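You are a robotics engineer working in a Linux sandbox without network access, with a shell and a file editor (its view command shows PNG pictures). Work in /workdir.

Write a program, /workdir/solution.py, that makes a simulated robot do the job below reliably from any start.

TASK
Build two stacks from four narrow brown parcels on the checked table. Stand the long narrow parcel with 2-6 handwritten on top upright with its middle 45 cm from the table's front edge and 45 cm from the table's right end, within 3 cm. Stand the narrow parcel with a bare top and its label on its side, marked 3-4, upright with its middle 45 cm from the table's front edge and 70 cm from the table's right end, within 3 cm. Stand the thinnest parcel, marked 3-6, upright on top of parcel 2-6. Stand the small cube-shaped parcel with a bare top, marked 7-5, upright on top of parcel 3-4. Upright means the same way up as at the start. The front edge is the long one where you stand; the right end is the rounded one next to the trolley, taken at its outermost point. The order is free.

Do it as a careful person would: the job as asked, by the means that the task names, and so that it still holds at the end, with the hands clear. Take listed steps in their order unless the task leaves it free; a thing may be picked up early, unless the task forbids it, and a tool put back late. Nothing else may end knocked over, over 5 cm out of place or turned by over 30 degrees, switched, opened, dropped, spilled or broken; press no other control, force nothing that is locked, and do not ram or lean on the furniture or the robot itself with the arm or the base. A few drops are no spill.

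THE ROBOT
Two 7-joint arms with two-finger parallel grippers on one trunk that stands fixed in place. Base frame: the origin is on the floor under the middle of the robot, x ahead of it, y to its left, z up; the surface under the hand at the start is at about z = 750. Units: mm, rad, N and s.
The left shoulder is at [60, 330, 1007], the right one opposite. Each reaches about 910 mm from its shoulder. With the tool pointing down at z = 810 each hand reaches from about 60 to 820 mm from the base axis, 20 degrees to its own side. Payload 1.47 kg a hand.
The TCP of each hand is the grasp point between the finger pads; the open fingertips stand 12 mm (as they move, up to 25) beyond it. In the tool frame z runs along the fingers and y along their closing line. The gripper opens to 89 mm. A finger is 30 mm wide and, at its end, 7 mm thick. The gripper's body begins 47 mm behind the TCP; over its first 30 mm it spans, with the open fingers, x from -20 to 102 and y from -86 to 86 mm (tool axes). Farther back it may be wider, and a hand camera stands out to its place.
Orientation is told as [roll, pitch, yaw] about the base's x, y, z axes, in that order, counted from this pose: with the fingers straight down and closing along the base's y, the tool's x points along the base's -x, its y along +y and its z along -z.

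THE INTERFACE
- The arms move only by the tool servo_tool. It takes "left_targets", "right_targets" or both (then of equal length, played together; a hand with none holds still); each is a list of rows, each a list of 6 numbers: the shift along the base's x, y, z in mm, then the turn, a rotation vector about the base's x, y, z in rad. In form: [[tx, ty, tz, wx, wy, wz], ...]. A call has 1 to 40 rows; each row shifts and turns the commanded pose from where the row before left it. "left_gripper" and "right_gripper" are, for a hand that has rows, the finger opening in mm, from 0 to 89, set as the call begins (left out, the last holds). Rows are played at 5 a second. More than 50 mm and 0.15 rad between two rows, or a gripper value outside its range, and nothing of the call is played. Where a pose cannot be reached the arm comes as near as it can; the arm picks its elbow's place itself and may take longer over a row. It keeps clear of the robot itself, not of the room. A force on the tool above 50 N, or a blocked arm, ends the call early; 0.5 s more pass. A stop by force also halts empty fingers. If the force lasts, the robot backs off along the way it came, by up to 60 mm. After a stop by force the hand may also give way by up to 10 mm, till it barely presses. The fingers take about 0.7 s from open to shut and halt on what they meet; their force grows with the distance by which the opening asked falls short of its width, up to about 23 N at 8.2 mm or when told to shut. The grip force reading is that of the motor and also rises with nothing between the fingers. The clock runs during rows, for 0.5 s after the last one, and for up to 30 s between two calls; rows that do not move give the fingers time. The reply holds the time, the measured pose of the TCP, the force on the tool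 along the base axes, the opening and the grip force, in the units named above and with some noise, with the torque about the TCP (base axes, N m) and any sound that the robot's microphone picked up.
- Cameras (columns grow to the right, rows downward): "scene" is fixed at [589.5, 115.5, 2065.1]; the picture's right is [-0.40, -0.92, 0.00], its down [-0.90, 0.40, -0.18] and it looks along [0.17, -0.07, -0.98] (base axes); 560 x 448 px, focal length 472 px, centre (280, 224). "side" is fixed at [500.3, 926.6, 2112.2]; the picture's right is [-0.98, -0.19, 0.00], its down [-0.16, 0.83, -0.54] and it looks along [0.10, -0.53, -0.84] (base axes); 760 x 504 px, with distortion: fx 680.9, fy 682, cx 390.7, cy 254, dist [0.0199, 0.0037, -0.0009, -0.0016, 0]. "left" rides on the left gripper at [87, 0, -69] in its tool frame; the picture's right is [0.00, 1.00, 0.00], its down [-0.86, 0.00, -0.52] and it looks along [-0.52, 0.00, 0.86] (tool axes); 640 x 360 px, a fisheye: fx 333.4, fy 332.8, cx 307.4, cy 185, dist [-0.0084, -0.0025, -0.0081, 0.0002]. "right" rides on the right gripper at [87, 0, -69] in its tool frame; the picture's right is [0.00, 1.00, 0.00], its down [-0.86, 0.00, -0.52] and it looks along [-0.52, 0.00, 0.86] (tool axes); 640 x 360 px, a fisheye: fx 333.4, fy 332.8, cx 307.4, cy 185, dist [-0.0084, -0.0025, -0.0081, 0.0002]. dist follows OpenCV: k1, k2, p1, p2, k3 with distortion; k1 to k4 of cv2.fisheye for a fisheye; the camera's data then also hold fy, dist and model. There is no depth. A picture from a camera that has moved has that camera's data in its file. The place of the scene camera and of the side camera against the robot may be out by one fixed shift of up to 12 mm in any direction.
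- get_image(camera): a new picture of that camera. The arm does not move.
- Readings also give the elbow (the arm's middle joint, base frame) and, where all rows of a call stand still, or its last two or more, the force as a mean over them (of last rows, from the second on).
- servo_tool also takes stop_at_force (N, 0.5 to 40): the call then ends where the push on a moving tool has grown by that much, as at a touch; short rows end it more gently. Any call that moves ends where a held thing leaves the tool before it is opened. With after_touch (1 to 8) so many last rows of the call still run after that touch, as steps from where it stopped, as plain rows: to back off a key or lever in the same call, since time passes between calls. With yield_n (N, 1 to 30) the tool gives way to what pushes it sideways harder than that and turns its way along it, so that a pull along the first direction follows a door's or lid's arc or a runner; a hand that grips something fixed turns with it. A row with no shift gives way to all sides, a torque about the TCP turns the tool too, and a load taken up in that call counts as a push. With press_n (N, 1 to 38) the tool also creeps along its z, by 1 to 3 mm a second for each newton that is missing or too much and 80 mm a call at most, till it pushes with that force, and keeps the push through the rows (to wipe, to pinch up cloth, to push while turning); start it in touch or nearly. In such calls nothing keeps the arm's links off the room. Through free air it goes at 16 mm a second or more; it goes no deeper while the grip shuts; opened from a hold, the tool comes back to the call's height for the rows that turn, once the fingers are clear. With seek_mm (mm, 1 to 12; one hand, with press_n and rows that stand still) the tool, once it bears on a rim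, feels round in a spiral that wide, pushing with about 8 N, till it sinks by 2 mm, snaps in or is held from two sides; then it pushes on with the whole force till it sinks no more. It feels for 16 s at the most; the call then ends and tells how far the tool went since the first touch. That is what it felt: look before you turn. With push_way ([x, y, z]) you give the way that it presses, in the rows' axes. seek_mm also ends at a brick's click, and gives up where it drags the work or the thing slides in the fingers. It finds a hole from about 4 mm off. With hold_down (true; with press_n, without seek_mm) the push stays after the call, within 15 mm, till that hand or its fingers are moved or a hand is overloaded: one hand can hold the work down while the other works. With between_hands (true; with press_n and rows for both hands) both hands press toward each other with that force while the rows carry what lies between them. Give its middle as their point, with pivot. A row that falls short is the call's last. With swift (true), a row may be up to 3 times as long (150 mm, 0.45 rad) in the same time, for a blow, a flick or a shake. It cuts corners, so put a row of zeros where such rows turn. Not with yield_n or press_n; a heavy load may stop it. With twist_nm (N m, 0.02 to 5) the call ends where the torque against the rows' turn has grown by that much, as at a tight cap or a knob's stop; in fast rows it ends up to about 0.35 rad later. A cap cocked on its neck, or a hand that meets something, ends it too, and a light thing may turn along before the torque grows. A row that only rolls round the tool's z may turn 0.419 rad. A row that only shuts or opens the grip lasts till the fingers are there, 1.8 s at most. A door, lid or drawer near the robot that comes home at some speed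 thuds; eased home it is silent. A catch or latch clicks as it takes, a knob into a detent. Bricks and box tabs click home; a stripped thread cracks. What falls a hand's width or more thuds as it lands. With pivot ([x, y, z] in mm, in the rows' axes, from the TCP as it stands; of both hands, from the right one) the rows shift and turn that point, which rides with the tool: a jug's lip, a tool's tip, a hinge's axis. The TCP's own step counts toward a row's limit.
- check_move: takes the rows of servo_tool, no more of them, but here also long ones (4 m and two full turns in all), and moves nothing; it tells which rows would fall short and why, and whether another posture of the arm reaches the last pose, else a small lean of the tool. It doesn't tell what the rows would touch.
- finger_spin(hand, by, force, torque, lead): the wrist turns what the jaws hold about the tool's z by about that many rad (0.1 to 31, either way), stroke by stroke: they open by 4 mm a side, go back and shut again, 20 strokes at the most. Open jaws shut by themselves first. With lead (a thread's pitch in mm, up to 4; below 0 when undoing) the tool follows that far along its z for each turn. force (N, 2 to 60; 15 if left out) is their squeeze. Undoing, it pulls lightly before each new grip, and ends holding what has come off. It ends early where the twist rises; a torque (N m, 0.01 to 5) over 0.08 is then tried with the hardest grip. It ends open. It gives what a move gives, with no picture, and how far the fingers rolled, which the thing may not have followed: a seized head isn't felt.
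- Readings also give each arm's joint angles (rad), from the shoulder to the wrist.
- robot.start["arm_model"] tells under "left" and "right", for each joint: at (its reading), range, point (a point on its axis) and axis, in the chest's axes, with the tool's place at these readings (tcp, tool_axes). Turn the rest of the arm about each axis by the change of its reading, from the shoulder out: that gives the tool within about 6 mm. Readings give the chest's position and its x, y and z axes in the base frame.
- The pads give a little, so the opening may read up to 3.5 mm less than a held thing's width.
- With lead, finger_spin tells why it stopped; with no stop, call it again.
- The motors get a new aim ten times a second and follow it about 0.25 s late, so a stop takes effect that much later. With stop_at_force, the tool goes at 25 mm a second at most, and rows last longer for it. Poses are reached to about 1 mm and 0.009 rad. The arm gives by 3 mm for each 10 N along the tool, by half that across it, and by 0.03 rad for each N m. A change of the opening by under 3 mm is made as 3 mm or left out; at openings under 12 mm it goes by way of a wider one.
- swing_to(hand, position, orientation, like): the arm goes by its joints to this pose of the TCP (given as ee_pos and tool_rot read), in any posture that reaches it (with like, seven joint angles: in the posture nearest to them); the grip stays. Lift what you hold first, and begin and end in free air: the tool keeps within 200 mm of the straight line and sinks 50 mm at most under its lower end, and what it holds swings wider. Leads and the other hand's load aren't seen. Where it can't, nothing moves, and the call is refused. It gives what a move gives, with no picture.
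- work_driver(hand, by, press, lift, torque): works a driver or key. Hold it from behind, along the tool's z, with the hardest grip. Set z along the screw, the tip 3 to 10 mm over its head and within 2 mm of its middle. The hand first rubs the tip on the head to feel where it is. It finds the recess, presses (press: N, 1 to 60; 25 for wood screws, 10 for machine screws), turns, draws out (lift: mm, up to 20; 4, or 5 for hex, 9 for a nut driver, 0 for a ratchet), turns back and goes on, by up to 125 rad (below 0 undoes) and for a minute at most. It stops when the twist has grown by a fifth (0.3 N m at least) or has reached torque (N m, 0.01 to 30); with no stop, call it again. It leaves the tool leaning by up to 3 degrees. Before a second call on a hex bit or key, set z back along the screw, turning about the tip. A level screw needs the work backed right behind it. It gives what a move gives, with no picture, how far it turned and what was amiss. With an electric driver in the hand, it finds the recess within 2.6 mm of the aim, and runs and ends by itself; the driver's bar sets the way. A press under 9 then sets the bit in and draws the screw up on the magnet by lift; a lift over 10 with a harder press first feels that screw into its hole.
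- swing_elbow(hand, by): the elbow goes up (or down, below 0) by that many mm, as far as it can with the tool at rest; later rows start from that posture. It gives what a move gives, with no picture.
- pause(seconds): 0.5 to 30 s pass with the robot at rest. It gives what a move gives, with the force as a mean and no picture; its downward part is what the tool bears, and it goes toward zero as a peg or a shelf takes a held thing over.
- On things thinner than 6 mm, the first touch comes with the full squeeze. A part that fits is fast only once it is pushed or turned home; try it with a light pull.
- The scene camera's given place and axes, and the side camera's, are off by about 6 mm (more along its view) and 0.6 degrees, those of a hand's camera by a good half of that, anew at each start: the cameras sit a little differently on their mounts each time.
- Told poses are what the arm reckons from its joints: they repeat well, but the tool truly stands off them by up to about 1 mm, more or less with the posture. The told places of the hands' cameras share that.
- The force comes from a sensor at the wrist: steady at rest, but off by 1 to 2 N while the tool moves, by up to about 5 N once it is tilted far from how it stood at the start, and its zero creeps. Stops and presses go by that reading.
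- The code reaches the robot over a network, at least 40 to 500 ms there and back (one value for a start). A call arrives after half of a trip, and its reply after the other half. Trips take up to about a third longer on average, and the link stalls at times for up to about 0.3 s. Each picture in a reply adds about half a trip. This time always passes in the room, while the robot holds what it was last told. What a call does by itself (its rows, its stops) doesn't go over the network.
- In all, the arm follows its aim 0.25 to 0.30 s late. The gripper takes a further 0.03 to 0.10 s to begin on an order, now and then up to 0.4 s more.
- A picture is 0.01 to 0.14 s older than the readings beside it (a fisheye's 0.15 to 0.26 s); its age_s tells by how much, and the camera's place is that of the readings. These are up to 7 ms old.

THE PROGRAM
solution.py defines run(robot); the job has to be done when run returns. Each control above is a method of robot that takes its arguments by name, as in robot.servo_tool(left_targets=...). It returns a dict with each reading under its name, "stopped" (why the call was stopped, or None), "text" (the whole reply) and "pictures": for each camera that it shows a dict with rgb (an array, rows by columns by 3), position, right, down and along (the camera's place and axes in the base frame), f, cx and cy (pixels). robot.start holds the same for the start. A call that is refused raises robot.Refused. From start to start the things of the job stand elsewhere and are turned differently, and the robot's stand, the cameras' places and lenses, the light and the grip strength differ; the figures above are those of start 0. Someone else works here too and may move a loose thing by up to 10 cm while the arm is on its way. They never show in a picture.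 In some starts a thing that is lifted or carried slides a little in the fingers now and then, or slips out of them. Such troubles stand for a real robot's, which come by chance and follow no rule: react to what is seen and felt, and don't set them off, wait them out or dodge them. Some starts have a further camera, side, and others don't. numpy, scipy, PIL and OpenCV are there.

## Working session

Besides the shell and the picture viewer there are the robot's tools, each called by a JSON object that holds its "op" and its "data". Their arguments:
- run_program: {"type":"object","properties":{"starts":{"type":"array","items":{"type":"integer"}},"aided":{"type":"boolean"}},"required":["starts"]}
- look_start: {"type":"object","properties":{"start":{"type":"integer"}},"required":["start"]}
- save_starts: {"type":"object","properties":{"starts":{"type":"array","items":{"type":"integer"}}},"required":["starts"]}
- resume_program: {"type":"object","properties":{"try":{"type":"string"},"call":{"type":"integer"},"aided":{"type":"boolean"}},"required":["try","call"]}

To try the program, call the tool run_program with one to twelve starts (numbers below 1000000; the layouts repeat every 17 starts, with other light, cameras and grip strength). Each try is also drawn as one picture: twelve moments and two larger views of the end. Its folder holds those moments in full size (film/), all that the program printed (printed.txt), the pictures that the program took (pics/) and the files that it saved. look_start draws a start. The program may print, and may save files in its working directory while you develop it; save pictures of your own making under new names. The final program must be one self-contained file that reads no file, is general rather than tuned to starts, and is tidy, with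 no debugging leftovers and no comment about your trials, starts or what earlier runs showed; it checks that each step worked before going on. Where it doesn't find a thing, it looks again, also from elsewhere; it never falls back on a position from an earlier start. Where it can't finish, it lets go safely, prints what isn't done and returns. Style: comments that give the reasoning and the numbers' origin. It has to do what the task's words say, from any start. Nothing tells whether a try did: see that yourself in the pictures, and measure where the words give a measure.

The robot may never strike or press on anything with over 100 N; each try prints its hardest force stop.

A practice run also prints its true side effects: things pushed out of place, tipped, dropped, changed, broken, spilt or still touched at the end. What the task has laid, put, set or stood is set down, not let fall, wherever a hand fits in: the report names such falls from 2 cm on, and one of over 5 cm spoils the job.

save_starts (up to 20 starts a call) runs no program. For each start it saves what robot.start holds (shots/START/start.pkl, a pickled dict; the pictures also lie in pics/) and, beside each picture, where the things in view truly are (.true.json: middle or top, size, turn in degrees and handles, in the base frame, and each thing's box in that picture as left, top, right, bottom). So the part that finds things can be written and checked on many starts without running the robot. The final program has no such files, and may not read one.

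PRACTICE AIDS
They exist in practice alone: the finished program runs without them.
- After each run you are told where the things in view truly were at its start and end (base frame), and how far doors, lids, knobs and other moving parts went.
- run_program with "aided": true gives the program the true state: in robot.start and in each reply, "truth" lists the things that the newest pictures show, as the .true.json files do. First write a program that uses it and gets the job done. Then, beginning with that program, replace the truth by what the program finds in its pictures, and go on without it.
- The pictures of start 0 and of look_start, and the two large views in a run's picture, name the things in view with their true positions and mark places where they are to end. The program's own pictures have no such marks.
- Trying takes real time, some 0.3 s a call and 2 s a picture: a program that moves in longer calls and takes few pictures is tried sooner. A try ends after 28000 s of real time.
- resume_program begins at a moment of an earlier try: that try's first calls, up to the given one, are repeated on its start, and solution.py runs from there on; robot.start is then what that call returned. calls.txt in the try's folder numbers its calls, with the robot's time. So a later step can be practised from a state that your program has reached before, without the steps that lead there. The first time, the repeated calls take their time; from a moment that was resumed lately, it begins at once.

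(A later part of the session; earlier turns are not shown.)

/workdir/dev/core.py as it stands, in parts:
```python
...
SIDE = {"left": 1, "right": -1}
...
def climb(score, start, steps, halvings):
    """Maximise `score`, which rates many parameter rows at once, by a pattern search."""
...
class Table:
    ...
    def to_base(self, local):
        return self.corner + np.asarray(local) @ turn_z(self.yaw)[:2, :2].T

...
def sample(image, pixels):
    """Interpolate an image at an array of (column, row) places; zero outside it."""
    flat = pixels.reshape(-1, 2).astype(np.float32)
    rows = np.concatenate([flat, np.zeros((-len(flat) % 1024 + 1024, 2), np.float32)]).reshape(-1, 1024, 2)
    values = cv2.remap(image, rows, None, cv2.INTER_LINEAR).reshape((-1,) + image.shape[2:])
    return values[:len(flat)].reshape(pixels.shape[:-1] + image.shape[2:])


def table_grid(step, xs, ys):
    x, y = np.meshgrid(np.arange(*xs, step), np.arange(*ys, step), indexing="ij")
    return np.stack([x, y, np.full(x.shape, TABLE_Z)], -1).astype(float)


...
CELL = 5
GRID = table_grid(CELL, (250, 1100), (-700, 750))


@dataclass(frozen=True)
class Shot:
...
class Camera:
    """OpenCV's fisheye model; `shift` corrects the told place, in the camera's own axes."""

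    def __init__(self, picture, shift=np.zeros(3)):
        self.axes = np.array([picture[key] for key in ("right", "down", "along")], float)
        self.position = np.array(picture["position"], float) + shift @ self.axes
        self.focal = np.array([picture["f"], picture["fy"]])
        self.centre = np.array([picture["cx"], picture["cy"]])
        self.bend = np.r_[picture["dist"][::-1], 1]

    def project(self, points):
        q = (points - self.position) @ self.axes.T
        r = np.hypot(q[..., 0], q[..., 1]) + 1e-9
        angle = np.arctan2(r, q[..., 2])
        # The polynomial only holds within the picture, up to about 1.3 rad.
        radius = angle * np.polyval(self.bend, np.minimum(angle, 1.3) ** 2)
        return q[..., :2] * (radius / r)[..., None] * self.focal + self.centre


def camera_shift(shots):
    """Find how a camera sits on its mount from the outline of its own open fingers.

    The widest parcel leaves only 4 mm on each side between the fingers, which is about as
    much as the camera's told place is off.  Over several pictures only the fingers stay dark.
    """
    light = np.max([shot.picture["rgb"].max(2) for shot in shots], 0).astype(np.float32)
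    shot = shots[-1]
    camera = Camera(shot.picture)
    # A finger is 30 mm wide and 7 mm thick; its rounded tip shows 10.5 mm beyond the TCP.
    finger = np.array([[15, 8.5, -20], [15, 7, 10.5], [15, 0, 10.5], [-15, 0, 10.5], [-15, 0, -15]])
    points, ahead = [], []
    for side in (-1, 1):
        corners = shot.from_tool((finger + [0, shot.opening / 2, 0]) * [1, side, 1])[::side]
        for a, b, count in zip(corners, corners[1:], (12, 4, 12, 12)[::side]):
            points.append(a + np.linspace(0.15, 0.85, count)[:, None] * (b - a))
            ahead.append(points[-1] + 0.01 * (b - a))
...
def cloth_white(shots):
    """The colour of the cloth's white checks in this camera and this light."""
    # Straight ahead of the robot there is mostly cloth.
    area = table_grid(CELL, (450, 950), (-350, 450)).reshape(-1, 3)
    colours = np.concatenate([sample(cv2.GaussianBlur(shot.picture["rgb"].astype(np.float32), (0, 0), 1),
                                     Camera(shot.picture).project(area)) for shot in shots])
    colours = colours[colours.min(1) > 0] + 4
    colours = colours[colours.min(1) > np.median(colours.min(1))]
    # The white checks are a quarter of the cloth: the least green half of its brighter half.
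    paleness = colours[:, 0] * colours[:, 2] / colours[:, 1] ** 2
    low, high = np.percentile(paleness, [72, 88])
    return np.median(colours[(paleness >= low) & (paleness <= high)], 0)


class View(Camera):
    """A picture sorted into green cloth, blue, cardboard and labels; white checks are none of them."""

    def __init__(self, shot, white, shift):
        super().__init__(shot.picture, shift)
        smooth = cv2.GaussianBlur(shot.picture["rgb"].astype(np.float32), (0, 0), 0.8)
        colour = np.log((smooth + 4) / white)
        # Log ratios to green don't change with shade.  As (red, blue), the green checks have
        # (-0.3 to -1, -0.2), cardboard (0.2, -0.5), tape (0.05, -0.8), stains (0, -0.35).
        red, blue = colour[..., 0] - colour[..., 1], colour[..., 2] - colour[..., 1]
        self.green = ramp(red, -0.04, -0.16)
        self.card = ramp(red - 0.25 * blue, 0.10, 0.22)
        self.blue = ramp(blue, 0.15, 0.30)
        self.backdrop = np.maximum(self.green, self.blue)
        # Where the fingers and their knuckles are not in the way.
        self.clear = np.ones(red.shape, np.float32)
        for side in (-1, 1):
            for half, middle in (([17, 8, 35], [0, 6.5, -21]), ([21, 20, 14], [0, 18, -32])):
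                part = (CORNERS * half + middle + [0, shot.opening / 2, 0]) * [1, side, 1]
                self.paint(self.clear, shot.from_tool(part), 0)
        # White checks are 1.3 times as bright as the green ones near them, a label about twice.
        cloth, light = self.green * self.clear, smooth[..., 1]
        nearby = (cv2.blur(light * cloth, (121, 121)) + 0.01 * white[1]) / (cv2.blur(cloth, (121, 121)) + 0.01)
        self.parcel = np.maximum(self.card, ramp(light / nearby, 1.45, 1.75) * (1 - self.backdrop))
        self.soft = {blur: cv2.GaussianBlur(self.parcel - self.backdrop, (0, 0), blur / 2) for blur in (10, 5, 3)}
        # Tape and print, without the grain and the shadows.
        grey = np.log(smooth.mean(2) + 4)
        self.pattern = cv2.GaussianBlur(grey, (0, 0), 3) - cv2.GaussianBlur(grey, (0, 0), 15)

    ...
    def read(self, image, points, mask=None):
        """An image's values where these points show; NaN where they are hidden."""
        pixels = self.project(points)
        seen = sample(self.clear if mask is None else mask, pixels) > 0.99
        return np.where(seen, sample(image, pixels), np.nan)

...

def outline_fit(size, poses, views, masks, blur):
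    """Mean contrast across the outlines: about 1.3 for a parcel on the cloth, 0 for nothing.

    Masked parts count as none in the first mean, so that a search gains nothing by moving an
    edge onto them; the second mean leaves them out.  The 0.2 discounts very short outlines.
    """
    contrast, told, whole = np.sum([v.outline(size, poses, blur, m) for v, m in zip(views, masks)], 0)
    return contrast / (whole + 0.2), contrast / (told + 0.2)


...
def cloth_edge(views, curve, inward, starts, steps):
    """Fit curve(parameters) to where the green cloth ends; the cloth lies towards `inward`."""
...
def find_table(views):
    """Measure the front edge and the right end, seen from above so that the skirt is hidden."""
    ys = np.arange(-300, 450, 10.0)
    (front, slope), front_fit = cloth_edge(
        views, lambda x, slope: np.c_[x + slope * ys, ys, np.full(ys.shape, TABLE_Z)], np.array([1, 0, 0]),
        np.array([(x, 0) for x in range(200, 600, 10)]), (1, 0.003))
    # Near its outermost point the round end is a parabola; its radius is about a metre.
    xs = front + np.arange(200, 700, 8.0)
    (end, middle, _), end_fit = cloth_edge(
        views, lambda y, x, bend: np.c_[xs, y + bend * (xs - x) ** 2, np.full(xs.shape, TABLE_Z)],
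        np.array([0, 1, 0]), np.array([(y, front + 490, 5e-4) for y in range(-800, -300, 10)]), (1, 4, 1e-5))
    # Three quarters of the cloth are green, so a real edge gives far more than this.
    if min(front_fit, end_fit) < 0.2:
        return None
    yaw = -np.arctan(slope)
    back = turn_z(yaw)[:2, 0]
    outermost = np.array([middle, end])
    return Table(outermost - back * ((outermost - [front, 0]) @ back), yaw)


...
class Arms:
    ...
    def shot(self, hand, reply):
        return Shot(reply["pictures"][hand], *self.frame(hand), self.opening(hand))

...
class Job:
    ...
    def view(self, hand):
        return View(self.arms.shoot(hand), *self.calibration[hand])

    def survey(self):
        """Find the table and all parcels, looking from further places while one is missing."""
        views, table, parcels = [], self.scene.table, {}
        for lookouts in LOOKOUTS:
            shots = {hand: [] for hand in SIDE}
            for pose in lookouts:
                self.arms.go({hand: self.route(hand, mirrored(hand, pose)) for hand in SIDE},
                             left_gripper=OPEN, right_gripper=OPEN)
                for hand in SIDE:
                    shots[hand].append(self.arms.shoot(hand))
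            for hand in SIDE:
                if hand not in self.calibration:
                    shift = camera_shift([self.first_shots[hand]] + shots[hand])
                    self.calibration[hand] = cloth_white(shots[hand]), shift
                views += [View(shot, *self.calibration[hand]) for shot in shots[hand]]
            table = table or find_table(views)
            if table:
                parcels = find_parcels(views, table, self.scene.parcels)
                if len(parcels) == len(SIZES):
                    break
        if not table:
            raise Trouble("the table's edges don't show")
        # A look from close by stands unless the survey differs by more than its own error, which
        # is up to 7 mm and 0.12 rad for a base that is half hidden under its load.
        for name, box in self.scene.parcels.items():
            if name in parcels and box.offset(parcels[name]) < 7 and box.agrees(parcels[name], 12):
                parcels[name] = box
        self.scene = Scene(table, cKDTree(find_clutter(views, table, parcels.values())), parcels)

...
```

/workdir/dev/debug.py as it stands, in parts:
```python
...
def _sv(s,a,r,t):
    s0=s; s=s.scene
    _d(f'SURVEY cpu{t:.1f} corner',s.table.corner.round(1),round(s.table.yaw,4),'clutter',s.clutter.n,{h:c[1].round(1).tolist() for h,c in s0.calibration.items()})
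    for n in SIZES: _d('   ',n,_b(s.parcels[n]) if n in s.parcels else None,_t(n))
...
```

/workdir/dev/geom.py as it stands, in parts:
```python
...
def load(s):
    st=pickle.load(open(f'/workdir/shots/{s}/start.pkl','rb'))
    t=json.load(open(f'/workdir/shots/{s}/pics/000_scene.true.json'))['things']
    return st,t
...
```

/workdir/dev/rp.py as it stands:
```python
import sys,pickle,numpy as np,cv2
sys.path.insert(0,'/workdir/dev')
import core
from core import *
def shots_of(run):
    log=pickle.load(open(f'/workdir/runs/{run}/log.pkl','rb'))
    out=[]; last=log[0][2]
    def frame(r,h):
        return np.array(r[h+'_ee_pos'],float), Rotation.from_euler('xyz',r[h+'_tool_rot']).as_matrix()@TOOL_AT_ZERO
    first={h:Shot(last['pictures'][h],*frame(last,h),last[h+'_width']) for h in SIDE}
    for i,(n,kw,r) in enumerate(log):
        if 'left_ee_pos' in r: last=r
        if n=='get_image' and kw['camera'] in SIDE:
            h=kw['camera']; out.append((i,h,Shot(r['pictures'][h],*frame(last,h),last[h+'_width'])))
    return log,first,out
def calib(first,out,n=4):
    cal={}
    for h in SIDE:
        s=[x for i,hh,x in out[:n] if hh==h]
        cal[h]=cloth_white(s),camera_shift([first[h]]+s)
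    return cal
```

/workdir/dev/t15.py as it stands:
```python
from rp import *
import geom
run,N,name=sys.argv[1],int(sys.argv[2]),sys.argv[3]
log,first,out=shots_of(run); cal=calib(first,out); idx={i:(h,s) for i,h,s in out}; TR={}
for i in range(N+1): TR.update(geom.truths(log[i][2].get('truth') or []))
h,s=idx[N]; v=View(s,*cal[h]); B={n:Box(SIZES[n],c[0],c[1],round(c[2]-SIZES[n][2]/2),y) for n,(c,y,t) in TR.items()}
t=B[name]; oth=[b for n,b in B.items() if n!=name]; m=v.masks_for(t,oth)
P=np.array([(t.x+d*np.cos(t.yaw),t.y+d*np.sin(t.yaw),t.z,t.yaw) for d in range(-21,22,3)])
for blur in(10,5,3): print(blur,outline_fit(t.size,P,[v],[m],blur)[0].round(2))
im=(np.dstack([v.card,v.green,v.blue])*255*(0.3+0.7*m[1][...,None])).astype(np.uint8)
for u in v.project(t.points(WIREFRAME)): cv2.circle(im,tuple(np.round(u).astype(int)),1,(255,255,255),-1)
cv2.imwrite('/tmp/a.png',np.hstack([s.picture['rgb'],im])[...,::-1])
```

```bash
cd /workdir/dev && cat > tb.py <<'EOF'
from rp import *
import glob,os
def load_all():
    if os.path.exists('/tmp/first.pkl'): D=pickle.load(open('/tmp/first.pkl','rb'))
    else: D={}
    n=len(D)
    for f in sorted(glob.glob('/workdir/runs/*/log.pkl')):
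        run=f.split('/')[-2]
        if run<'008' or run in D: continue
        log,first,out=shots_of(run)
        tt=[t for l in log for t in l[2].get('truth') or [] if 'top' in t][0]['top']
        D[run]=(first,out[:4],np.array([tt[0]-960,tt[1]-60]),calib(first,out))
    if len(D)>n: pickle.dump(D,open('/tmp/first.pkl','wb'))
    return D
if __name__=='__main__':
    D=load_all(); R=[]
    for run,(first,out,d,cal) in D.items():
        V=[View(s,*cal[h]) for i,h,s in out]
        T=find_table(V)
        g=[T.to_base([428,y])-d for y in(450,700)]
        R.append(np.r_[g[0],g[1],T.yaw])
        if abs(g[0][0]-810.5)>2.5 or abs(g[1][0]-810.5)>2.5 or abs(g[0][1]+96.5)>6: print(run,d,np.round(R[-1],3))
    R=np.array(R); print(len(R),R.mean(0).round(3),R.std(0).round(3))
EOF
python tb.py; cat > t25.py <<'EOF'
from tb import *
D=load_all(); ims=[]
for run in sys.argv[1:]:
    first,out,d,cal=D[run]
    row=[]
    for i,h,s in out[:2]:
        v=View(s,*cal[h])
        ys,xs=np.meshgrid(np.arange(450,-350,-.65),np.arange(460,320,-.65)); P=np.stack([xs+d[0],ys,0*xs+750],-1)
        im=np.clip(sample(s.picture['rgb'].astype(np.float32),v.project(P))*1.6,0,255).astype(np.uint8)
        im[int((460-382.5)/.65),::8]=(255,0,0); ims.append(im)
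cv2.imwrite('/tmp/a.png',np.vstack(ims)[...,::-1])
EOF
python t25.py 015_start1003 015_start1005
```

```text
009_start1 [-50.   0.] [ 8.08757e+02 -9.61940e+01  8.07773e+02  1.53804e+02  4.00000e-03]
009_start3 [  0. -50.] [ 8.07679e+02 -9.35890e+01  8.08569e+02  1.56409e+02 -4.00000e-03]
010_start202 [-50.  50.] [ 8.14294e+02 -9.67190e+01  8.14060e+02  1.53281e+02  1.00000e-03]
010_start205 [-50.   0.] [ 8.13373e+02 -9.38940e+01  8.12389e+02  1.56104e+02  4.00000e-03]
010_start206 [-50.   0.] [ 8.06586e+02 -9.74930e+01  8.10335e+02  1.52479e+02 -1.50000e-02]
011_start215 [  0. -50.] [ 8.12751e+02 -9.76910e+01  8.13173e+02  1.52309e+02 -2.00000e-03]
011_start216 [-50.   0.] [ 8.07311e+02 -9.81580e+01  8.09093e+02  1.51836e+02 -7.00000e-03]
011_start219 [-50.  50.] [ 8.07635e+02 -1.01475e+02  8.09463e+02  1.48519e+02 -7.00000e-03]
012_start223 [-50.   0.] [ 8.12045e+02 -9.80250e+01  8.13545e+02  1.51970e+02 -6.00000e-03]
012_start225 [50.  0.] [ 8.09991e+02 -1.02910e+02  8.09710e+02  1.47090e+02  1.00000e-03]
012_start227 [0. 0.] [ 8.12064e+02 -9.60820e+01  8.13376e+02  1.53915e+02 -5.00000e-03]
012_start229 [  0. -50.] [ 8.07358e+02 -9.17980e+01  8.07498e+02  1.58202e+02 -1.00000e-03]
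013_start240 [-50.   0.] [ 8.06766e+02 -9.65540e+01  8.03579e+02  1.53426e+02  1.30000e-02]
015_start1003 [0. 0.] [ 8.16391e+02 -9.76340e+01  8.19813e+02  1.52342e+02 -1.40000e-02]
015_start1005 [-50.   0.] [ 8.08251e+02 -9.75000e+01  8.14343e+02  1.52426e+02 -2.40000e-02]
55 [ 8.10092e+02 -9.63390e+01  8.10934e+02  1.53656e+02 -3.00000e-03] [1.825 2.919 2.12  2.921 0.005]
```

View /tmp/a.png

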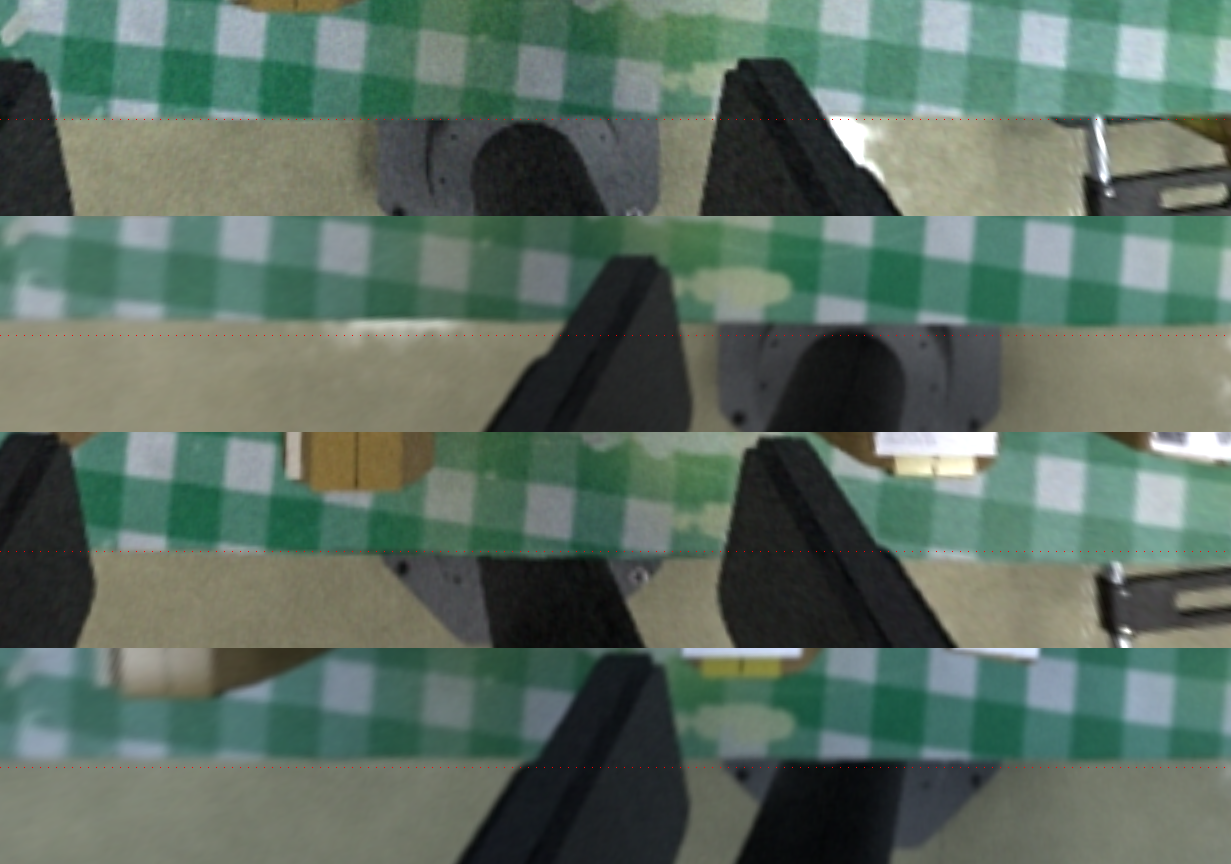

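```bash
cd /workdir/dev && python - <<'EOF'
s=open('core.py').read()
def rep(a,b):
    global s
    assert s.count(a)==1,(s.count(a),a)
    s=s.replace(a,b)
rep('''    """OpenCV's fisheye model; `shift` corrects the told place, in the camera's own axes."""

    def __init__(self, picture, shift=np.zeros(3)):
        self.axes = np.array([picture[key] for key in ("right", "down", "along")], float)
        self.position = np.array(picture["position"], float) + shift @ self.axes
''','''    """OpenCV's fisheye model.  The told place is corrected by `shift` and then by `tilt`, a
    rotation vector through the TCP; both are in the camera's own axes."""

    def __init__(self, shot, shift=np.zeros(3), tilt=np.zeros(3)):
        picture = shot.picture
        axes = np.array([picture[key] for key in ("right", "down", "along")], float)
        turn = Rotation.from_rotvec(tilt @ axes)
        self.axes = turn.apply(axes)
        self.position = shot.tcp + turn.apply(picture["position"] + shift @ axes - shot.tcp)
''')
s=s.replace('Camera(shot.picture)','Camera(shot)')
rep('''    def __init__(self, shot, white, shift):
        super().__init__(shot.picture, shift)
''','''    def __init__(self, shot, white, *mount):
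        super().__init__(shot, *mount)
''')
rep('''    # Straight ahead of the robot there is mostly cloth.
    area = table_grid(CELL, (450, 950), (-350, 450)).reshape(-1, 3)
''','')
rep('''Camera(shot).project(area)) for shot in shots])''','''Camera(shot).project(AHEAD)) for shot in shots])''')
rep('''GRID = table_grid(CELL, (250, 1100), (-700, 750))
''','''GRID = table_grid(CELL, (250, 1100), (-700, 750))
# Straight ahead of the robot there is mostly cloth.
AHEAD = table_grid(CELL, (450, 950), (-350, 450)).reshape(-1, 3)
''')
rep('''def outline_fit(size, poses, views, masks, blur):''','''def camera_tilt(shots, white, shift):
    """Find how a camera is turned on its mount: the checks have to lie alike in all its pictures.

    A tilt of 0.01 rad moves the table's edge by 4 mm, and the other way once the hand has turned round.
    """
    views = [View(shot, white, shift) for shot in shots]
    # Things that stand on the cloth are left out, and so is what no two views have in common.
    flat = [view.clear * cv2.erode(1 - np.maximum(view.card, view.blue).round(), np.ones((15, 15))) for view in views]
    shown = np.array([np.isfinite(view.read(view.green, AHEAD, mask)) for view, mask in zip(views, flat)])
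    cells, shown = AHEAD[shown.sum(0) > 1], shown[:, shown.sum(0) > 1]
    checks = [cv2.GaussianBlur(view.green, (0, 0), 2) for view in views]

    def likeness(tilt):
        seen = np.array([sample(image, Camera(shot, shift, tilt).project(cells)) for shot, image in zip(shots, checks)])
        return -seen.var(0, where=shown).mean()

    return climb(lambda tilts: list(map(likeness, tilts)), np.zeros(3), [0.004] * 3, 2)[0]


def outline_fit(size, poses, views, masks, blur):''')
rep('''                    shift = camera_shift([self.first_shots[hand]] + shots[hand])
                    self.calibration[hand] = cloth_white(shots[hand]), shift
''','''                    every = [self.first_shots[hand]] + shots[hand]
                    white, shift = cloth_white(shots[hand]), camera_shift(every)
                    self.calibration[hand] = white, shift, camera_tilt(every, white, shift)
''')
open('core.py','w').write(s)
EOF
cat > t26.py <<'EOF'
from tb import *
import time
D=load_all(); R=[]; C={}
for run,(first,out,d,cal) in D.items():
    t=time.time(); c2={h:(*cal[h],camera_tilt([first[h]]+[s for i,hh,s in out if hh==h],*cal[h])) for h in SIDE}; t=time.time()-t
    C[run]=c2
    V=[View(s,*c2[h]) for i,h,s in out]
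    T=find_table(V)
    g=[T.to_base([428,y])-d for y in(450,700)]
    R.append(np.r_[g[0],g[1],T.yaw,c2['left'][2],c2['right'][2]])
    if abs(g[0][0]-810.5)>2 or abs(g[1][0]-810.5)>2 or abs(g[0][1]+96.5)>4 or '100' in run: print(run,d,np.round(R[-1][:4],1),np.round(R[-1][4:],3),round(t,1))
R=np.array(R); np.set_printoptions(suppress=True); print(len(R),R.mean(0).round(4),R.std(0).round(4),sep='\n')
pickle.dump(C,open('/tmp/C.pkl','wb'))
EOF
python t26.py
```

```text
008_start2 [-50.   0.] [808.4 -96.6 808.9 153.4] [-0.002 -0.007  0.008 -0.002  0.001  0.004 -0.002] 1.0
009_start3 [  0. -50.] [808.5 -93.6 809.6 156.4] [-0.005 -0.002 -0.001 -0.004  0.003 -0.002  0.005] 0.9
009_start8 [  0. -50.] [808.4 -95.  810.  155. ] [-0.007 -0.002  0.003  0.002 -0.007 -0.006 -0.003] 1.0
010_start203 [  0. -50.] [808.3 -94.  809.4 156. ] [-0.005 -0.001  0.001 -0.004 -0.007  0.002 -0.001] 0.9
010_start207 [  0. -50.] [807.6 -96.5 808.3 153.5] [-0.003 -0.01   0.002 -0.001 -0.002 -0.002 -0.001] 0.8
011_start208 [50.  0.] [808.3 -96.1 809.9 153.9] [-0.006 -0.002  0.003  0.    -0.001  0.001 -0.003] 0.8
011_start213 [  0. -50.] [807.2 -93.8 809.1 156.2] [-0.007  0.     0.012  0.001 -0.007 -0.001  0.002] 1.0
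011_start216 [-50.   0.] [808.3 -98.3 808.  151.7] [ 0.001 -0.003  0.003  0.001  0.002  0.001 -0.003] 0.9
011_start219 [-50.  50.] [808.1 -98.8 809.3 151.2] [-0.005  0.001  0.001 -0.003 -0.002 -0.003  0.   ] 0.9
012_start220 [  0. -50.] [808.4 -97.7 810.3 152.3] [-0.007  0.001  0.    -0.004 -0.006  0.005  0.004] 0.7
012_start221 [0. 0.] [ 808.8 -106.8  810.1  143.2] [-0.005 -0.002  0.003  0.001  0.     0.005  0.007] 0.9
012_start228 [0. 0.] [808.1 -97.4 809.4 152.6] [-0.005  0.    -0.002  0.003 -0.004  0.    -0.001] 0.6
012_start229 [  0. -50.] [807.2 -94.5 807.9 155.5] [-0.003  0.002  0.005 -0.001 -0.001  0.004  0.001] 0.8
012_start230 [  0. -50.] [807.9 -99.5 809.1 150.5] [-0.005 -0.005  0.003 -0.004  0.     0.     0.   ] 0.6Traceback (most recent call last):
  File "/workdir/dev/t26.py", line 9, in <module>
    g=[T.to_base([428,y])-d for y in(450,700)]
       ^^^^^^^^^
AttributeError: 'NoneType' object has no attribute 'to_base'
```

```bash
cd /workdir/dev && cat > t26.py <<'EOF'
from tb import *
import time
D=load_all(); R=[]; C={}
_ce=core.cloth_edge; E=[]
def ce(*a):
    r=_ce(*a); E.append(r); return r
core.cloth_edge=ce
np.set_printoptions(suppress=True,linewidth=200)
for run,(first,out,d,cal) in D.items():
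    t=time.time(); c2={h:(*cal[h],camera_tilt([first[h]]+[s for i,hh,s in out if hh==h],*cal[h])) for h in SIDE}; t=time.time()-t
    C[run]=c2
    V=[View(s,*c2[h]) for i,h,s in out]
    E.clear(); T=find_table(V)
    if T is None: print(run,d,'NONE',E,c2); continue
    g=[T.to_base([428,y])-d for y in(450,700)]
    R.append(np.r_[g[0],g[1],T.yaw,E[0][1],E[1][1],c2['left'][2],c2['right'][2]])
    if abs(g[0][0]-809.5)>2 or abs(g[1][0]-810)>2 or abs(g[0][1]+96.5)>4 or '100' in run or min(E[0][1],E[1][1])<.35: print(run,d,np.round(R[-1][:4],1),np.round(R[-1][4:],3),(E[1][0]*[1,1,1e4]-[d[1],d[0],0]).round(1))
R=np.array(R); print(len(R),R.mean(0).round(4),R.std(0).round(4),R.min(0).round(3),sep='\n')
pickle.dump(C,open('/tmp/C.pkl','wb'))
EOF
python t26.py
```

```text
008_start2 [-50.   0.] [808.4 -96.6 808.9 153.4] [-0.002  0.528  0.296 -0.007  0.008 -0.002  0.001  0.004 -0.002] [-546.7  837.1    6.2]
009_start1 [-50.   0.] [809.  -97.6 808.9 152.4] [ 0.     0.518  0.326  0.003  0.001  0.001 -0.002  0.002  0.004] [-547.6  843.4    6.3]
009_start105 [  0. -50.] [809.4 -97.6 810.5 152.4] [-0.005  0.532  0.338 -0.004  0.002 -0.004  0.    -0.002  0.001] [-547.8  843.8    6.3]
009_start112 [50.  0.] [810.2 -97.2 811.5 152.8] [-0.005  0.567  0.329 -0.003 -0.001  0.    -0.002  0.008  0.001] [-547.4  842.2    6.6]
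009_start3 [  0. -50.] [808.5 -93.6 809.6 156.4] [-0.005  0.561  0.264 -0.002 -0.001 -0.004  0.003 -0.002  0.005] [-543.8  836.1    5.9]
009_start8 [  0. -50.] [808.4 -95.  810.  155. ] [-0.007  0.536  0.269 -0.002  0.003  0.002 -0.007 -0.006 -0.003] [-545.2  839.8    5.8]
010_start200 [-50.  50.] [809.1 -96.6 810.  153.4] [-0.004  0.628  0.289 -0.002  0.009  0.001  0.001 -0.002  0.   ] [-546.8  837.3    6.3]
010_start201 [0. 0.] [811.  -96.2 812.1 153.8] [-0.004  0.584  0.252  0.003  0.005  0.006  0.     0.004 -0.002] [-546.4  845.4    6.1]
010_start202 [-50.  50.] [808.9 -95.6 811.2 154.4] [-0.009  0.612  0.294 -0.002  0.003  0.002 -0.007  0.001  0.   ] [-545.9  839.8    6.2]
010_start203 [  0. -50.] [808.3 -94.  809.4 156. ] [-0.005  0.549  0.316 -0.001  0.001 -0.004 -0.007  0.002 -0.001] [-544.1  836.7    6.1]
010_start205 [-50.   0.] [811.5 -95.5 811.3 154.5] [ 0.001  0.509  0.349 -0.003  0.003  0.001 -0.004  0.003  0.002] [-545.5  845.2    6.5]
010_start206 [-50.   0.] [809.4 -98.9 808.6 151.1] [ 0.003  0.505  0.308 -0.006 -0.002  0.002  0.01  -0.002  0.002] [-548.8  843.9    6.5]
010_start207 [  0. -50.] [807.6 -96.5 808.3 153.5] [-0.003  0.536  0.325 -0.01   0.002 -0.001 -0.002 -0.002 -0.001] [-546.6  838.8    6.1]
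011_start208 [50.  0.] [808.3 -96.1 809.9 153.9] [-0.006  0.629  0.332 -0.002  0.003  0.    -0.001  0.001 -0.003] [-546.2  837.4    6.3]
011_start212 [  0. -50.] [809.4 -97.4 810.3 152.6] [-0.003  0.56   0.297 -0.001 -0.001  0.002 -0.007  0.008  0.007] [-547.5  840.4    6.4]
011_start213 [  0. -50.] [807.2 -93.8 809.1 156.2] [-0.007  0.545  0.265  0.     0.012  0.001 -0.007 -0.001  0.002] [-544.   833.     5.9]
011_start214 [50.  0.] [809.2 -99.8 810.  150.2] [-0.003  0.614  0.336 -0.001  0.005  0.001 -0.001 -0.003  0.001] [-549.9  840.2    6.4]
011_start216 [-50.   0.] [808.3 -98.3 808.  151.7] [ 0.001  0.491  0.295 -0.003  0.003  0.001  0.002  0.001 -0.003] [-548.2  841.4    6.4]
011_start217 [-50.  50.] [809.5 -94.8 810.  155.2] [-0.002  0.588  0.301 -0.001  0.    -0.008 -0.004  0.     0.   ] [-544.8  842.1    6.3]
011_start218 [0. 0.] [809.4 -96.8 810.7 153.2] [-0.005  0.645  0.27   0.003  0.001 -0.003 -0.003 -0.005 -0.001] [-547.   842.4    6.1]
012_start221 [0. 0.] [ 808.8 -106.8  810.1  143.2] [-0.005  0.557  0.207 -0.002  0.003  0.001  0.     0.005  0.007] [-556.9  841.6    8.6]
012_start222 [-50.   0.] [809.7 -97.3 809.9 152.7] [-0.001  0.488  0.318 -0.003  0.003  0.002  0.003 -0.002 -0.002] [-547.3  845.8    6.5]
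012_start224 [  0. -50.] [809.5 -96.  809.5 154. ] [-0.     0.561  0.344  0.003  0.     0.003  0.001  0.     0.   ] [-546.   841.8    6.5]
012_start226 [ 0. 50.] [809.7 -96.4 810.4 153.6] [-0.003  0.693  0.299 -0.004  0.     0.004  0.    -0.005 -0.003] [-546.4  836.1    6.3]
012_start227 [0. 0.] [809.4 -95.8 811.3 154.2] [-0.007  0.573  0.258 -0.003  0.     0.    -0.007  0.003  0.001] [-546.   836.4    6. ]
012_start229 [  0. -50.] [807.2 -94.5 807.9 155.5] [-0.003  0.557  0.262  0.002  0.005 -0.001 -0.001  0.004  0.001] [-544.6  832.9    6. ]
012_start230 [  0. -50.] [807.9 -99.5 809.1 150.5] [-0.005  0.581  0.347 -0.005  0.003 -0.004  0.     0.     0.   ] [-549.7  841.6    6.5]
012_start231 [50.  0.] NONE [(array([431.5  ,   0.003]), 0.6242495099560018), (array([-564.4375   ,  893.25     ,    0.0010325]), 0.1990759287490908)] {'left': (array([105.54266, 118.28672, 123.69016], dtype=float32), array([-0.625,  4.375, -3.   ]), array([-0.008,  0.007, -0.005])), 'right': (array([ 85.15842, 102.47714, 113.52883], dtype=float32), array([ 0.25,  1.75, -5.25]), array([ 0.   , -0.004, -0.002]))}
013_start232 [  0. -50.] [808.7 -93.8 809.6 156.2] [-0.004  0.532  0.263 -0.003  0.004 -0.007 -0.002 -0.004 -0.001] [-543.9  836.7    5.9]
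013_start233 [-50.   0.] [808.5 -97.4 808.6 152.6] [-0.     0.516  0.35  -0.005  0.006  0.003 -0.001  0.002 -0.002] [-547.4  842.6    6.4]
013_start234 [-50.  50.] [808.4 -96.7 809.9 153.3] [-0.006  0.594  0.303 -0.001  0.006 -0.004 -0.006  0.    -0.002] [-546.9  840.4    6.3]
013_start235 [0. 0.] [811.  -93.7 812.3 156.3] [-0.005  0.596  0.269  0.     0.005 -0.002 -0.004  0.004  0.003] [-543.9  842.9    6.3]
013_start236 [-50.  50.] [809.5 -96.3 808.9 153.7] [ 0.002  0.5    0.342 -0.002  0.001  0.001 -0.005  0.003  0.003] [-546.2  847.9    6.9]
013_start237 [  0. -50.] [809.  -94.3 809.9 155.7] [-0.004  0.556  0.268 -0.007  0.002 -0.004 -0.006  0.002  0.007] [-544.4  843.     6. ]
013_start238 [0. 0.] [809.5 -97.4 810.4 152.6] [-0.004  0.614  0.307 -0.004  0.003  0.002 -0.002  0.006  0.005] [-547.6  842.9    6.2]
013_start239 [-50.   0.] [808.5 -96.8 809.6 153.2] [-0.004  0.523  0.277  0.002  0.     0.003 -0.007  0.002 -0.002] [-546.9  836.2    6.2]
013_start240 [-50.   0.] [808.3 -99.2 808.5 150.8] [-0.001  0.452  0.304  0.006  0.002  0.001 -0.002  0.006  0.   ] [-549.2  843.1    6.3]
013_start241 [  0. -50.] [809.9 -96.1 810.8 153.9] [-0.004  0.505  0.309 -0.003  0.002 -0.004  0.     0.001  0.004] [-546.2  841.9    5.9]
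015_start1003 [0. 0.] [810.2 -95.7 811.1 154.3] [-0.004  0.531  0.298 -0.003  0.007  0.002 -0.011  0.001 -0.004] [-545.8  842.8    6.1]
015_start1005 [-50.   0.] [ 809.9 -101.3  811.2  148.7] [-0.005  0.495  0.385  0.003 -0.009 -0.006 -0.008  0.003  0.003] [-551.5  853.4    7.3]
54
[809.1047 -97.1103 810.0075 152.8873  -0.0036   0.5596   0.3232  -0.0018   0.0018  -0.0007  -0.0025   0.0015   0.001 ]
[0.8823 2.1801 0.9875 2.18   0.0025 0.0518 0.0466 0.0033 0.0036 0.0032 0.0038 0.0035 0.003 ]
[ 807.184 -106.759  807.943  143.237   -0.009    0.446    0.207   -0.01    -0.009   -0.01    -0.011   -0.006   -0.004]
```

```bash
cd /workdir/dev && cat > t27.py <<'EOF'
from tb import *
D=load_all(); C=pickle.load(open('/tmp/C.pkl','rb')); ims=[]
for run in sys.argv[1:]:
    first,out,d,cal=D[run]
    for i,h,s in out:
        v=View(s,*C[run][h])
        xs,ys=np.meshgrid(np.arange(370,1350,1.5),np.arange(-430,-620,-1.5)); P=np.stack([xs+d[0],ys+d[1],0*xs+750],-1)
        im=np.clip(sample(s.picture['rgb'].astype(np.float32),v.project(P))*1.6,0,255).astype(np.uint8)
        g=np.nan_to_num(v.read(v.green,P),nan=.3); g=(np.dstack([g,g,g])*255).astype(np.uint8)
        for x in range(580,1090,12):
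            y=-546.5+6.3e-4*(x-841)**2
            for a in(im,g): cv2.circle(a,(int((x-370)/1.5),int((-430-y)/1.5)),1,(255,0,0),-1)
        ims.append(np.hstack([im,g]))
cv2.imwrite('/tmp/a.png',np.vstack(ims)[...,::-1])
EOF
python t27.py 012_start231 012_start221
```

```text
(no output)
```

View /tmp/a.png

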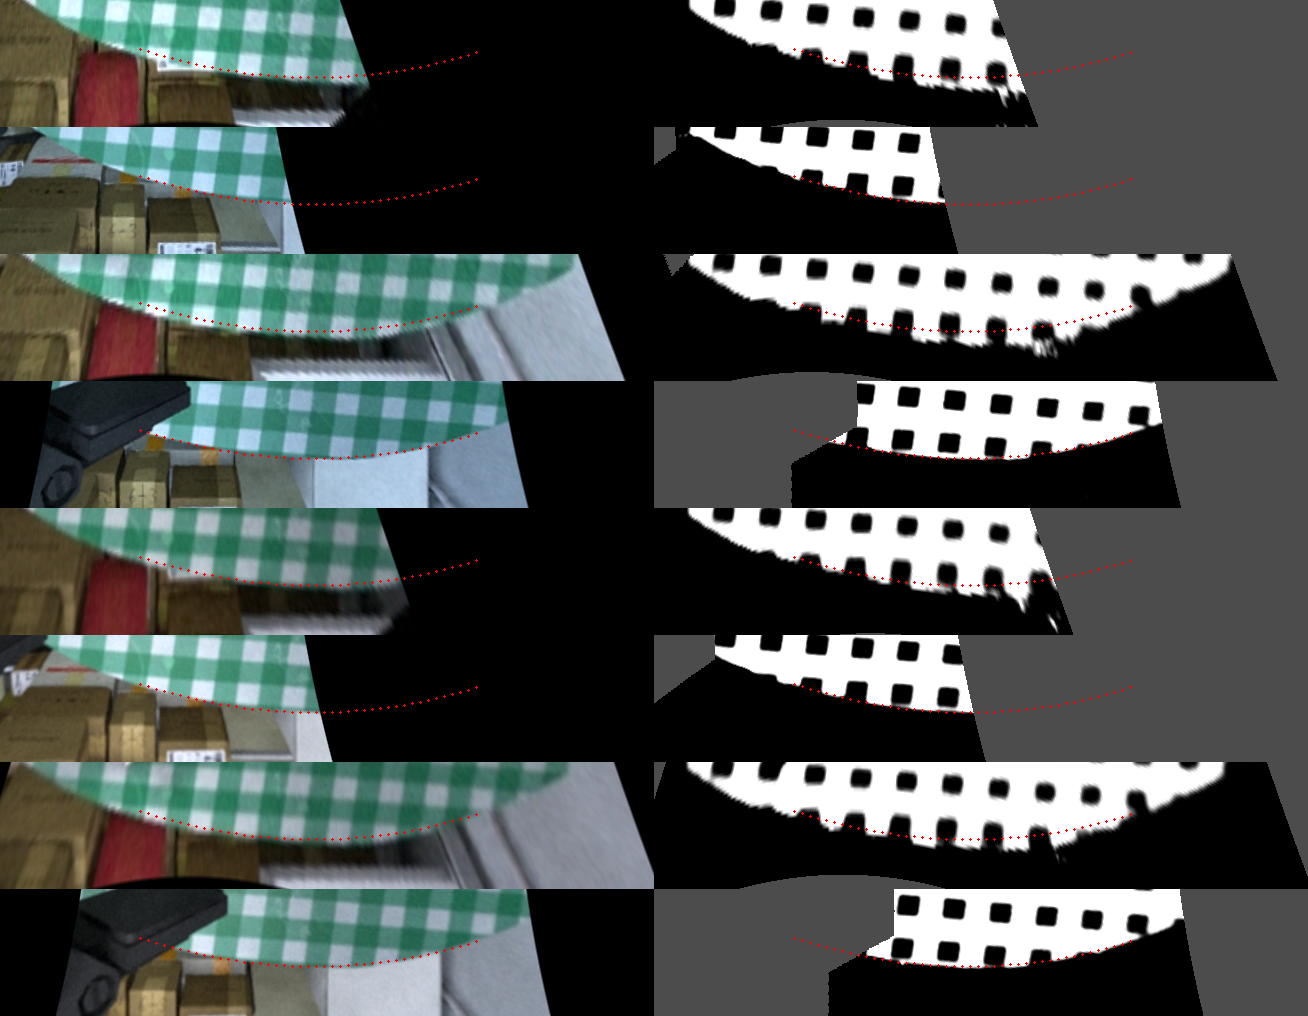

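```bash
cd /workdir/dev && python - <<'EOF'
s=open('core.py').read()
def rep(a,b):
    global s
    assert s.count(a)==1,(s.count(a),a)
    s=s.replace(a,b)
rep('''    xs = front + np.arange(200, 700, 8.0)
    (end, middle, _), end_fit = cloth_edge(
        views, lambda''','''    # Seen from the robot's left it lies too flat to be measured.
    xs = front + np.arange(200, 700, 8.0)
    near = [view for view in views if view.position[1] < 0]
    (end, middle, _), end_fit = cloth_edge(
        near, lambda''')
rep('''    flat = [view.clear * cv2.erode(1 - np.maximum(view.card, view.blue).round(), np.ones((15, 15))) for view in views]
''','''    flat = [v.clear * cv2.erode(1 - np.maximum(v.card, v.blue).round(), np.ones((15, 15))) for v in views]
''')
rep('''        seen = np.array([sample(image, Camera(shot, shift, tilt).project(cells)) for shot, image in zip(shots, checks)])
        return -seen.var(0, where=shown).mean()
''','''        seen = [sample(image, Camera(shot, shift, tilt).project(cells)) for shot, image in zip(shots, checks)]
        return -np.var(seen, 0, where=shown).mean()
''')
open('core.py','w').write(s)
r=open('rp.py').read()
r=r.replace("cal[h]=cloth_white(s),camera_shift([first[h]]+s)","cal[h]=cloth_white(s),camera_shift([first[h]]+s)\n        if tilt: cal[h]+=(camera_tilt([first[h]]+s,*cal[h]),)").replace("def calib(first,out,n=4):","def calib(first,out,n=4,tilt=True):")
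open('rp.py','w').write(r)
t=open('tb.py').read().replace("calib(first,out))","calib(first,out,tilt=False))"); open('tb.py','w').write(t)
EOF
sed -i 's/<.35: print/<.3: print/; s/ or .100. in run//' t26.py; python t26.py; cat t12.py
```

```text
010_start201 [0. 0.] [811.  -96.5 812.1 153.5] [-0.004  0.584  0.549  0.003  0.005  0.006  0.     0.004 -0.002] [-546.7  845.9    6.3]
010_start205 [-50.   0.] [811.5 -94.3 811.3 155.7] [ 0.001  0.509  0.504 -0.003  0.003  0.001 -0.004  0.003  0.002] [-544.3  843.7    6.3]
011_start213 [  0. -50.] [807.2 -94.3 809.1 155.7] [-0.007  0.545  0.51   0.     0.012  0.001 -0.007 -0.001  0.002] [-544.6  835.2    6.1]
011_start216 [-50.   0.] [808.3 -97.5 808.  152.5] [ 0.001  0.491  0.489 -0.003  0.003  0.001  0.002  0.001 -0.003] [-547.4  842.7    6.4]
012_start229 [  0. -50.] [807.2 -94.8 807.9 155.2] [-0.003  0.557  0.519  0.002  0.005 -0.001 -0.001  0.004  0.001] [-544.9  834.4    6.1]
013_start235 [0. 0.] [811.  -93.4 812.3 156.6] [-0.005  0.596  0.533  0.     0.005 -0.002 -0.004  0.004  0.003] [-543.6  844.4    6.5]
55
[809.1097 -96.2705 810.0097 153.7271  -0.0036   0.5608   0.5213  -0.0019   0.0019  -0.0008  -0.0025   0.0014   0.0009]
[0.8739 1.4484 0.979  1.4483 0.0025 0.052  0.0199 0.0034 0.0037 0.0033 0.0037 0.0035 0.003 ]
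[ 807.179 -100.005  807.943  149.991   -0.009    0.446    0.483   -0.01    -0.009   -0.01    -0.011   -0.006   -0.004]
# every close look: old refine vs new search, against truth
from rp import *
import geom,re,glob,os
rng=np.random.default_rng(0)
for run in sys.argv[1:]:
  log,first,out=shots_of(run); cal=calib(first,out); TR={}; idx={i:(h,s) for i,h,s in out}; res=[]
  for i,(n,kw,r) in enumerate(log):
    TR.update(geom.truths(r.get('truth') or []))
    if i not in idx: continue
    h,s=idx[i]
    if s.tcp[2]>1100 or s.opening<85: continue
    v=View(s,*cal[h]); B={n:Box(SIZES[n],c[0],c[1],round(c[2]-SIZES[n][2]/2),y) for n,(c,y,t) in TR.items()}
    name=min(B,key=lambda n:np.linalg.norm(B[n].points([0,0,1])-s.tcp)); t=B[name]
    oth=[b for n,b in B.items() if n!=name]
    d=rng.uniform(-30,30); e=replace(t,x=t.x+d*np.cos(t.yaw),y=t.y+d*np.sin(t.yaw))
    b=find_standing(e,v,oth); res.append((name,round(b.offset(t),1),round(b.fit,2)))
    if b.offset(t)>3.5 or b.fit<.9: print(run,i,res[-1],'hand off',np.round(s.tcp[:2]-t.xy))
  print(run,len(res),'max off',max(r[1] for r in res),'min fit',min(r[2] for r in res))
```

```bash
cd /workdir/dev && sed -i "s/{h:c\[1\].round(1).tolist() for h,c in s0.calibration.items()}/{h:c[1].round(1).tolist()+(c[2]*1000).round().tolist() for h,c in s0.calibration.items()}/" debug.py; (python t12.py $(ls ../runs | grep -E '^0(11|12|15)_') > /tmp/o12.txt 2>&1 &) ; python t16.py $(ls ../runs | grep -E '^0(11|15)_') 2>&1 | cut -c1-250 | tail -22; sleep 5; grep -v "max off" /tmp/o12.txt; grep "max off" /tmp/o12.txt | awk '{printf "%s/%s ",$5,$8}'
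```

```text
011_start209 2 7-5 Box(size=(91.0, 76.0, 90.0), x=np.float64(566.5474248286203), y=np.float64(436.1904113573145), z=np.float64(750.0), yaw=np.float64(1.0112222450961723), fit=np.float64(1.3295091596976414)) (array([566., 436., 795.]), np.float64(0.92
2-6 46 [1.12 1.25 1.31 1.42]
3-4 46 [1.16 1.2  1.29 1.41]
3-6 46 [1.05 1.14 1.27 1.51]
7-5 45 [1.02 1.16 1.29 1.5 ]
(np.float64(1.05), '2-6', np.float64(750.0), '3-4', '011_start219', 96)
(np.float64(1.02), '2-6', np.float64(750.0), '3-4', '015_start1003', 62)
(np.float64(1.01), '2-6', np.float64(750.0), '3-4', '011_start218', 97)
(np.float64(0.96), '7-5', np.float64(750.0), '3-4', '011_start211', 87)
(np.float64(0.96), '7-5', np.float64(750.0), '3-4', '011_start208', 81)
[(np.float64(0.95), '7-5', np.float64(870.0), '3-6', '011_start214', 83), (np.float64(0.95), '7-5', np.float64(870.0), '3-6', '011_start214', 83), (np.float64(0.88), '7-5', np.float64(870.0), '3-6', '011_start216', 79)]
011_start216 9 ('2-6', 4.2, np.float64(1.45)) hand off [-66.   8.]
011_start217 60 ('3-4', 0.7, np.float64(0.83)) hand off [1. 0.]
011_start217 131 ('3-4', 0.9, np.float64(0.89)) hand off [1. 6.]
011_start219 29 ('2-6', 8.8, np.float64(1.41)) hand off [31. 70.]
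012_start220 9 ('2-6', 7.0, np.float64(1.37)) hand off [  5. -65.]
012_start222 52 ('3-6', 11.7, np.float64(1.21)) hand off [-8.  0.]
012_start223 54 ('3-6', 4.3, np.float64(1.39)) hand off [-20.   0.]
015_start1005 78 ('3-6', 9.1, np.float64(1.15)) hand off [-9. -1.]
3.0/1.25 1.2/1.16 1.1/1.29 1.6/1.17 1.5/1.13 2.0/1.17 1.4/1.21 1.7/1.31 4.2/1.15 2.2/0.83 2.2/1.21 8.8/1.25 7.0/1.12 1.9/1.14 11.7/1.21 4.3/1.18 1.4/1.05 2.3/1.21 3.2/1.19 2.4/1.27 2.8/1.2 2.8/1.09 1.0/1.22 1.4/1.07 1.7/1.2 9.1/1.15 1.2/1.14 
```

```bash
cd /workdir/dev && python t15.py 012_start222 52 3-6; cp /tmp/a.png /tmp/b.png; python t15.py 015_start1005 78 3-6; python -c "
import cv2,numpy as np
cv2.imwrite('/tmp/a.png',np.vstack([cv2.imread('/tmp/b.png'),cv2.imread('/tmp/a.png')]))"
```

```text
10 [0.87 1.01 1.   1.01 1.14 1.21 1.22 1.23 1.22 1.17 1.11 1.06 1.02 0.97
 0.91]
5 [0.96 1.06 1.17 1.11 1.1  1.2  1.32 1.32 1.22 1.15 1.13 1.13 1.1  1.03
 0.96]
3 [0.87 0.94 1.03 1.16 1.01 1.08 1.23 1.23 1.12 1.07 1.05 1.07 1.04 0.96
 0.9 ]
10 [0.84 0.96 0.95 0.97 1.11 1.21 1.2  1.21 1.19 1.14 1.07 1.01 0.95 0.89
 0.84]
5 [0.81 0.91 1.02 0.97 0.98 1.06 1.19 1.2  1.1  1.05 1.04 1.01 0.96 0.9
 0.85]
3 [0.59 0.65 0.72 0.74 0.72 0.76 0.91 0.91 0.8  0.79 0.79 0.79 0.75 0.71
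 0.67]
```

View /tmp/a.png

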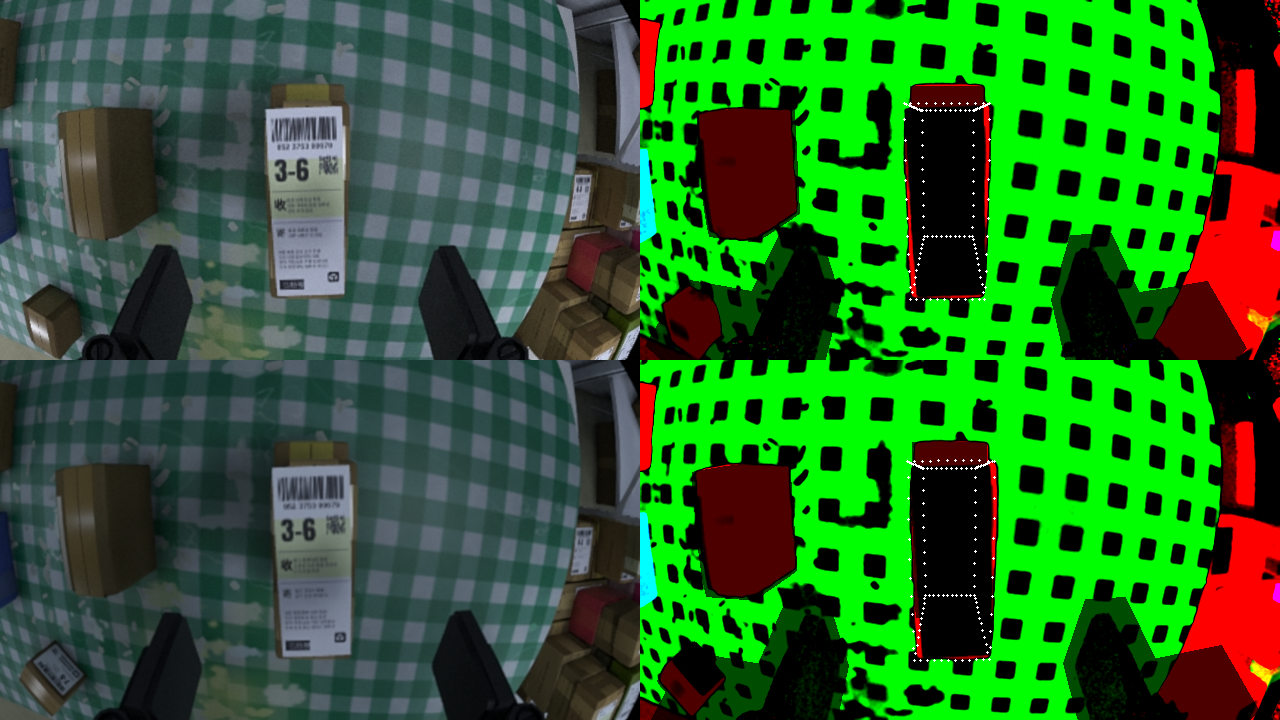

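```bash
cd /workdir && cat dev/core.py dev/debug.py > solution.py && python -c "import solution"
```

```text
(no output)
```

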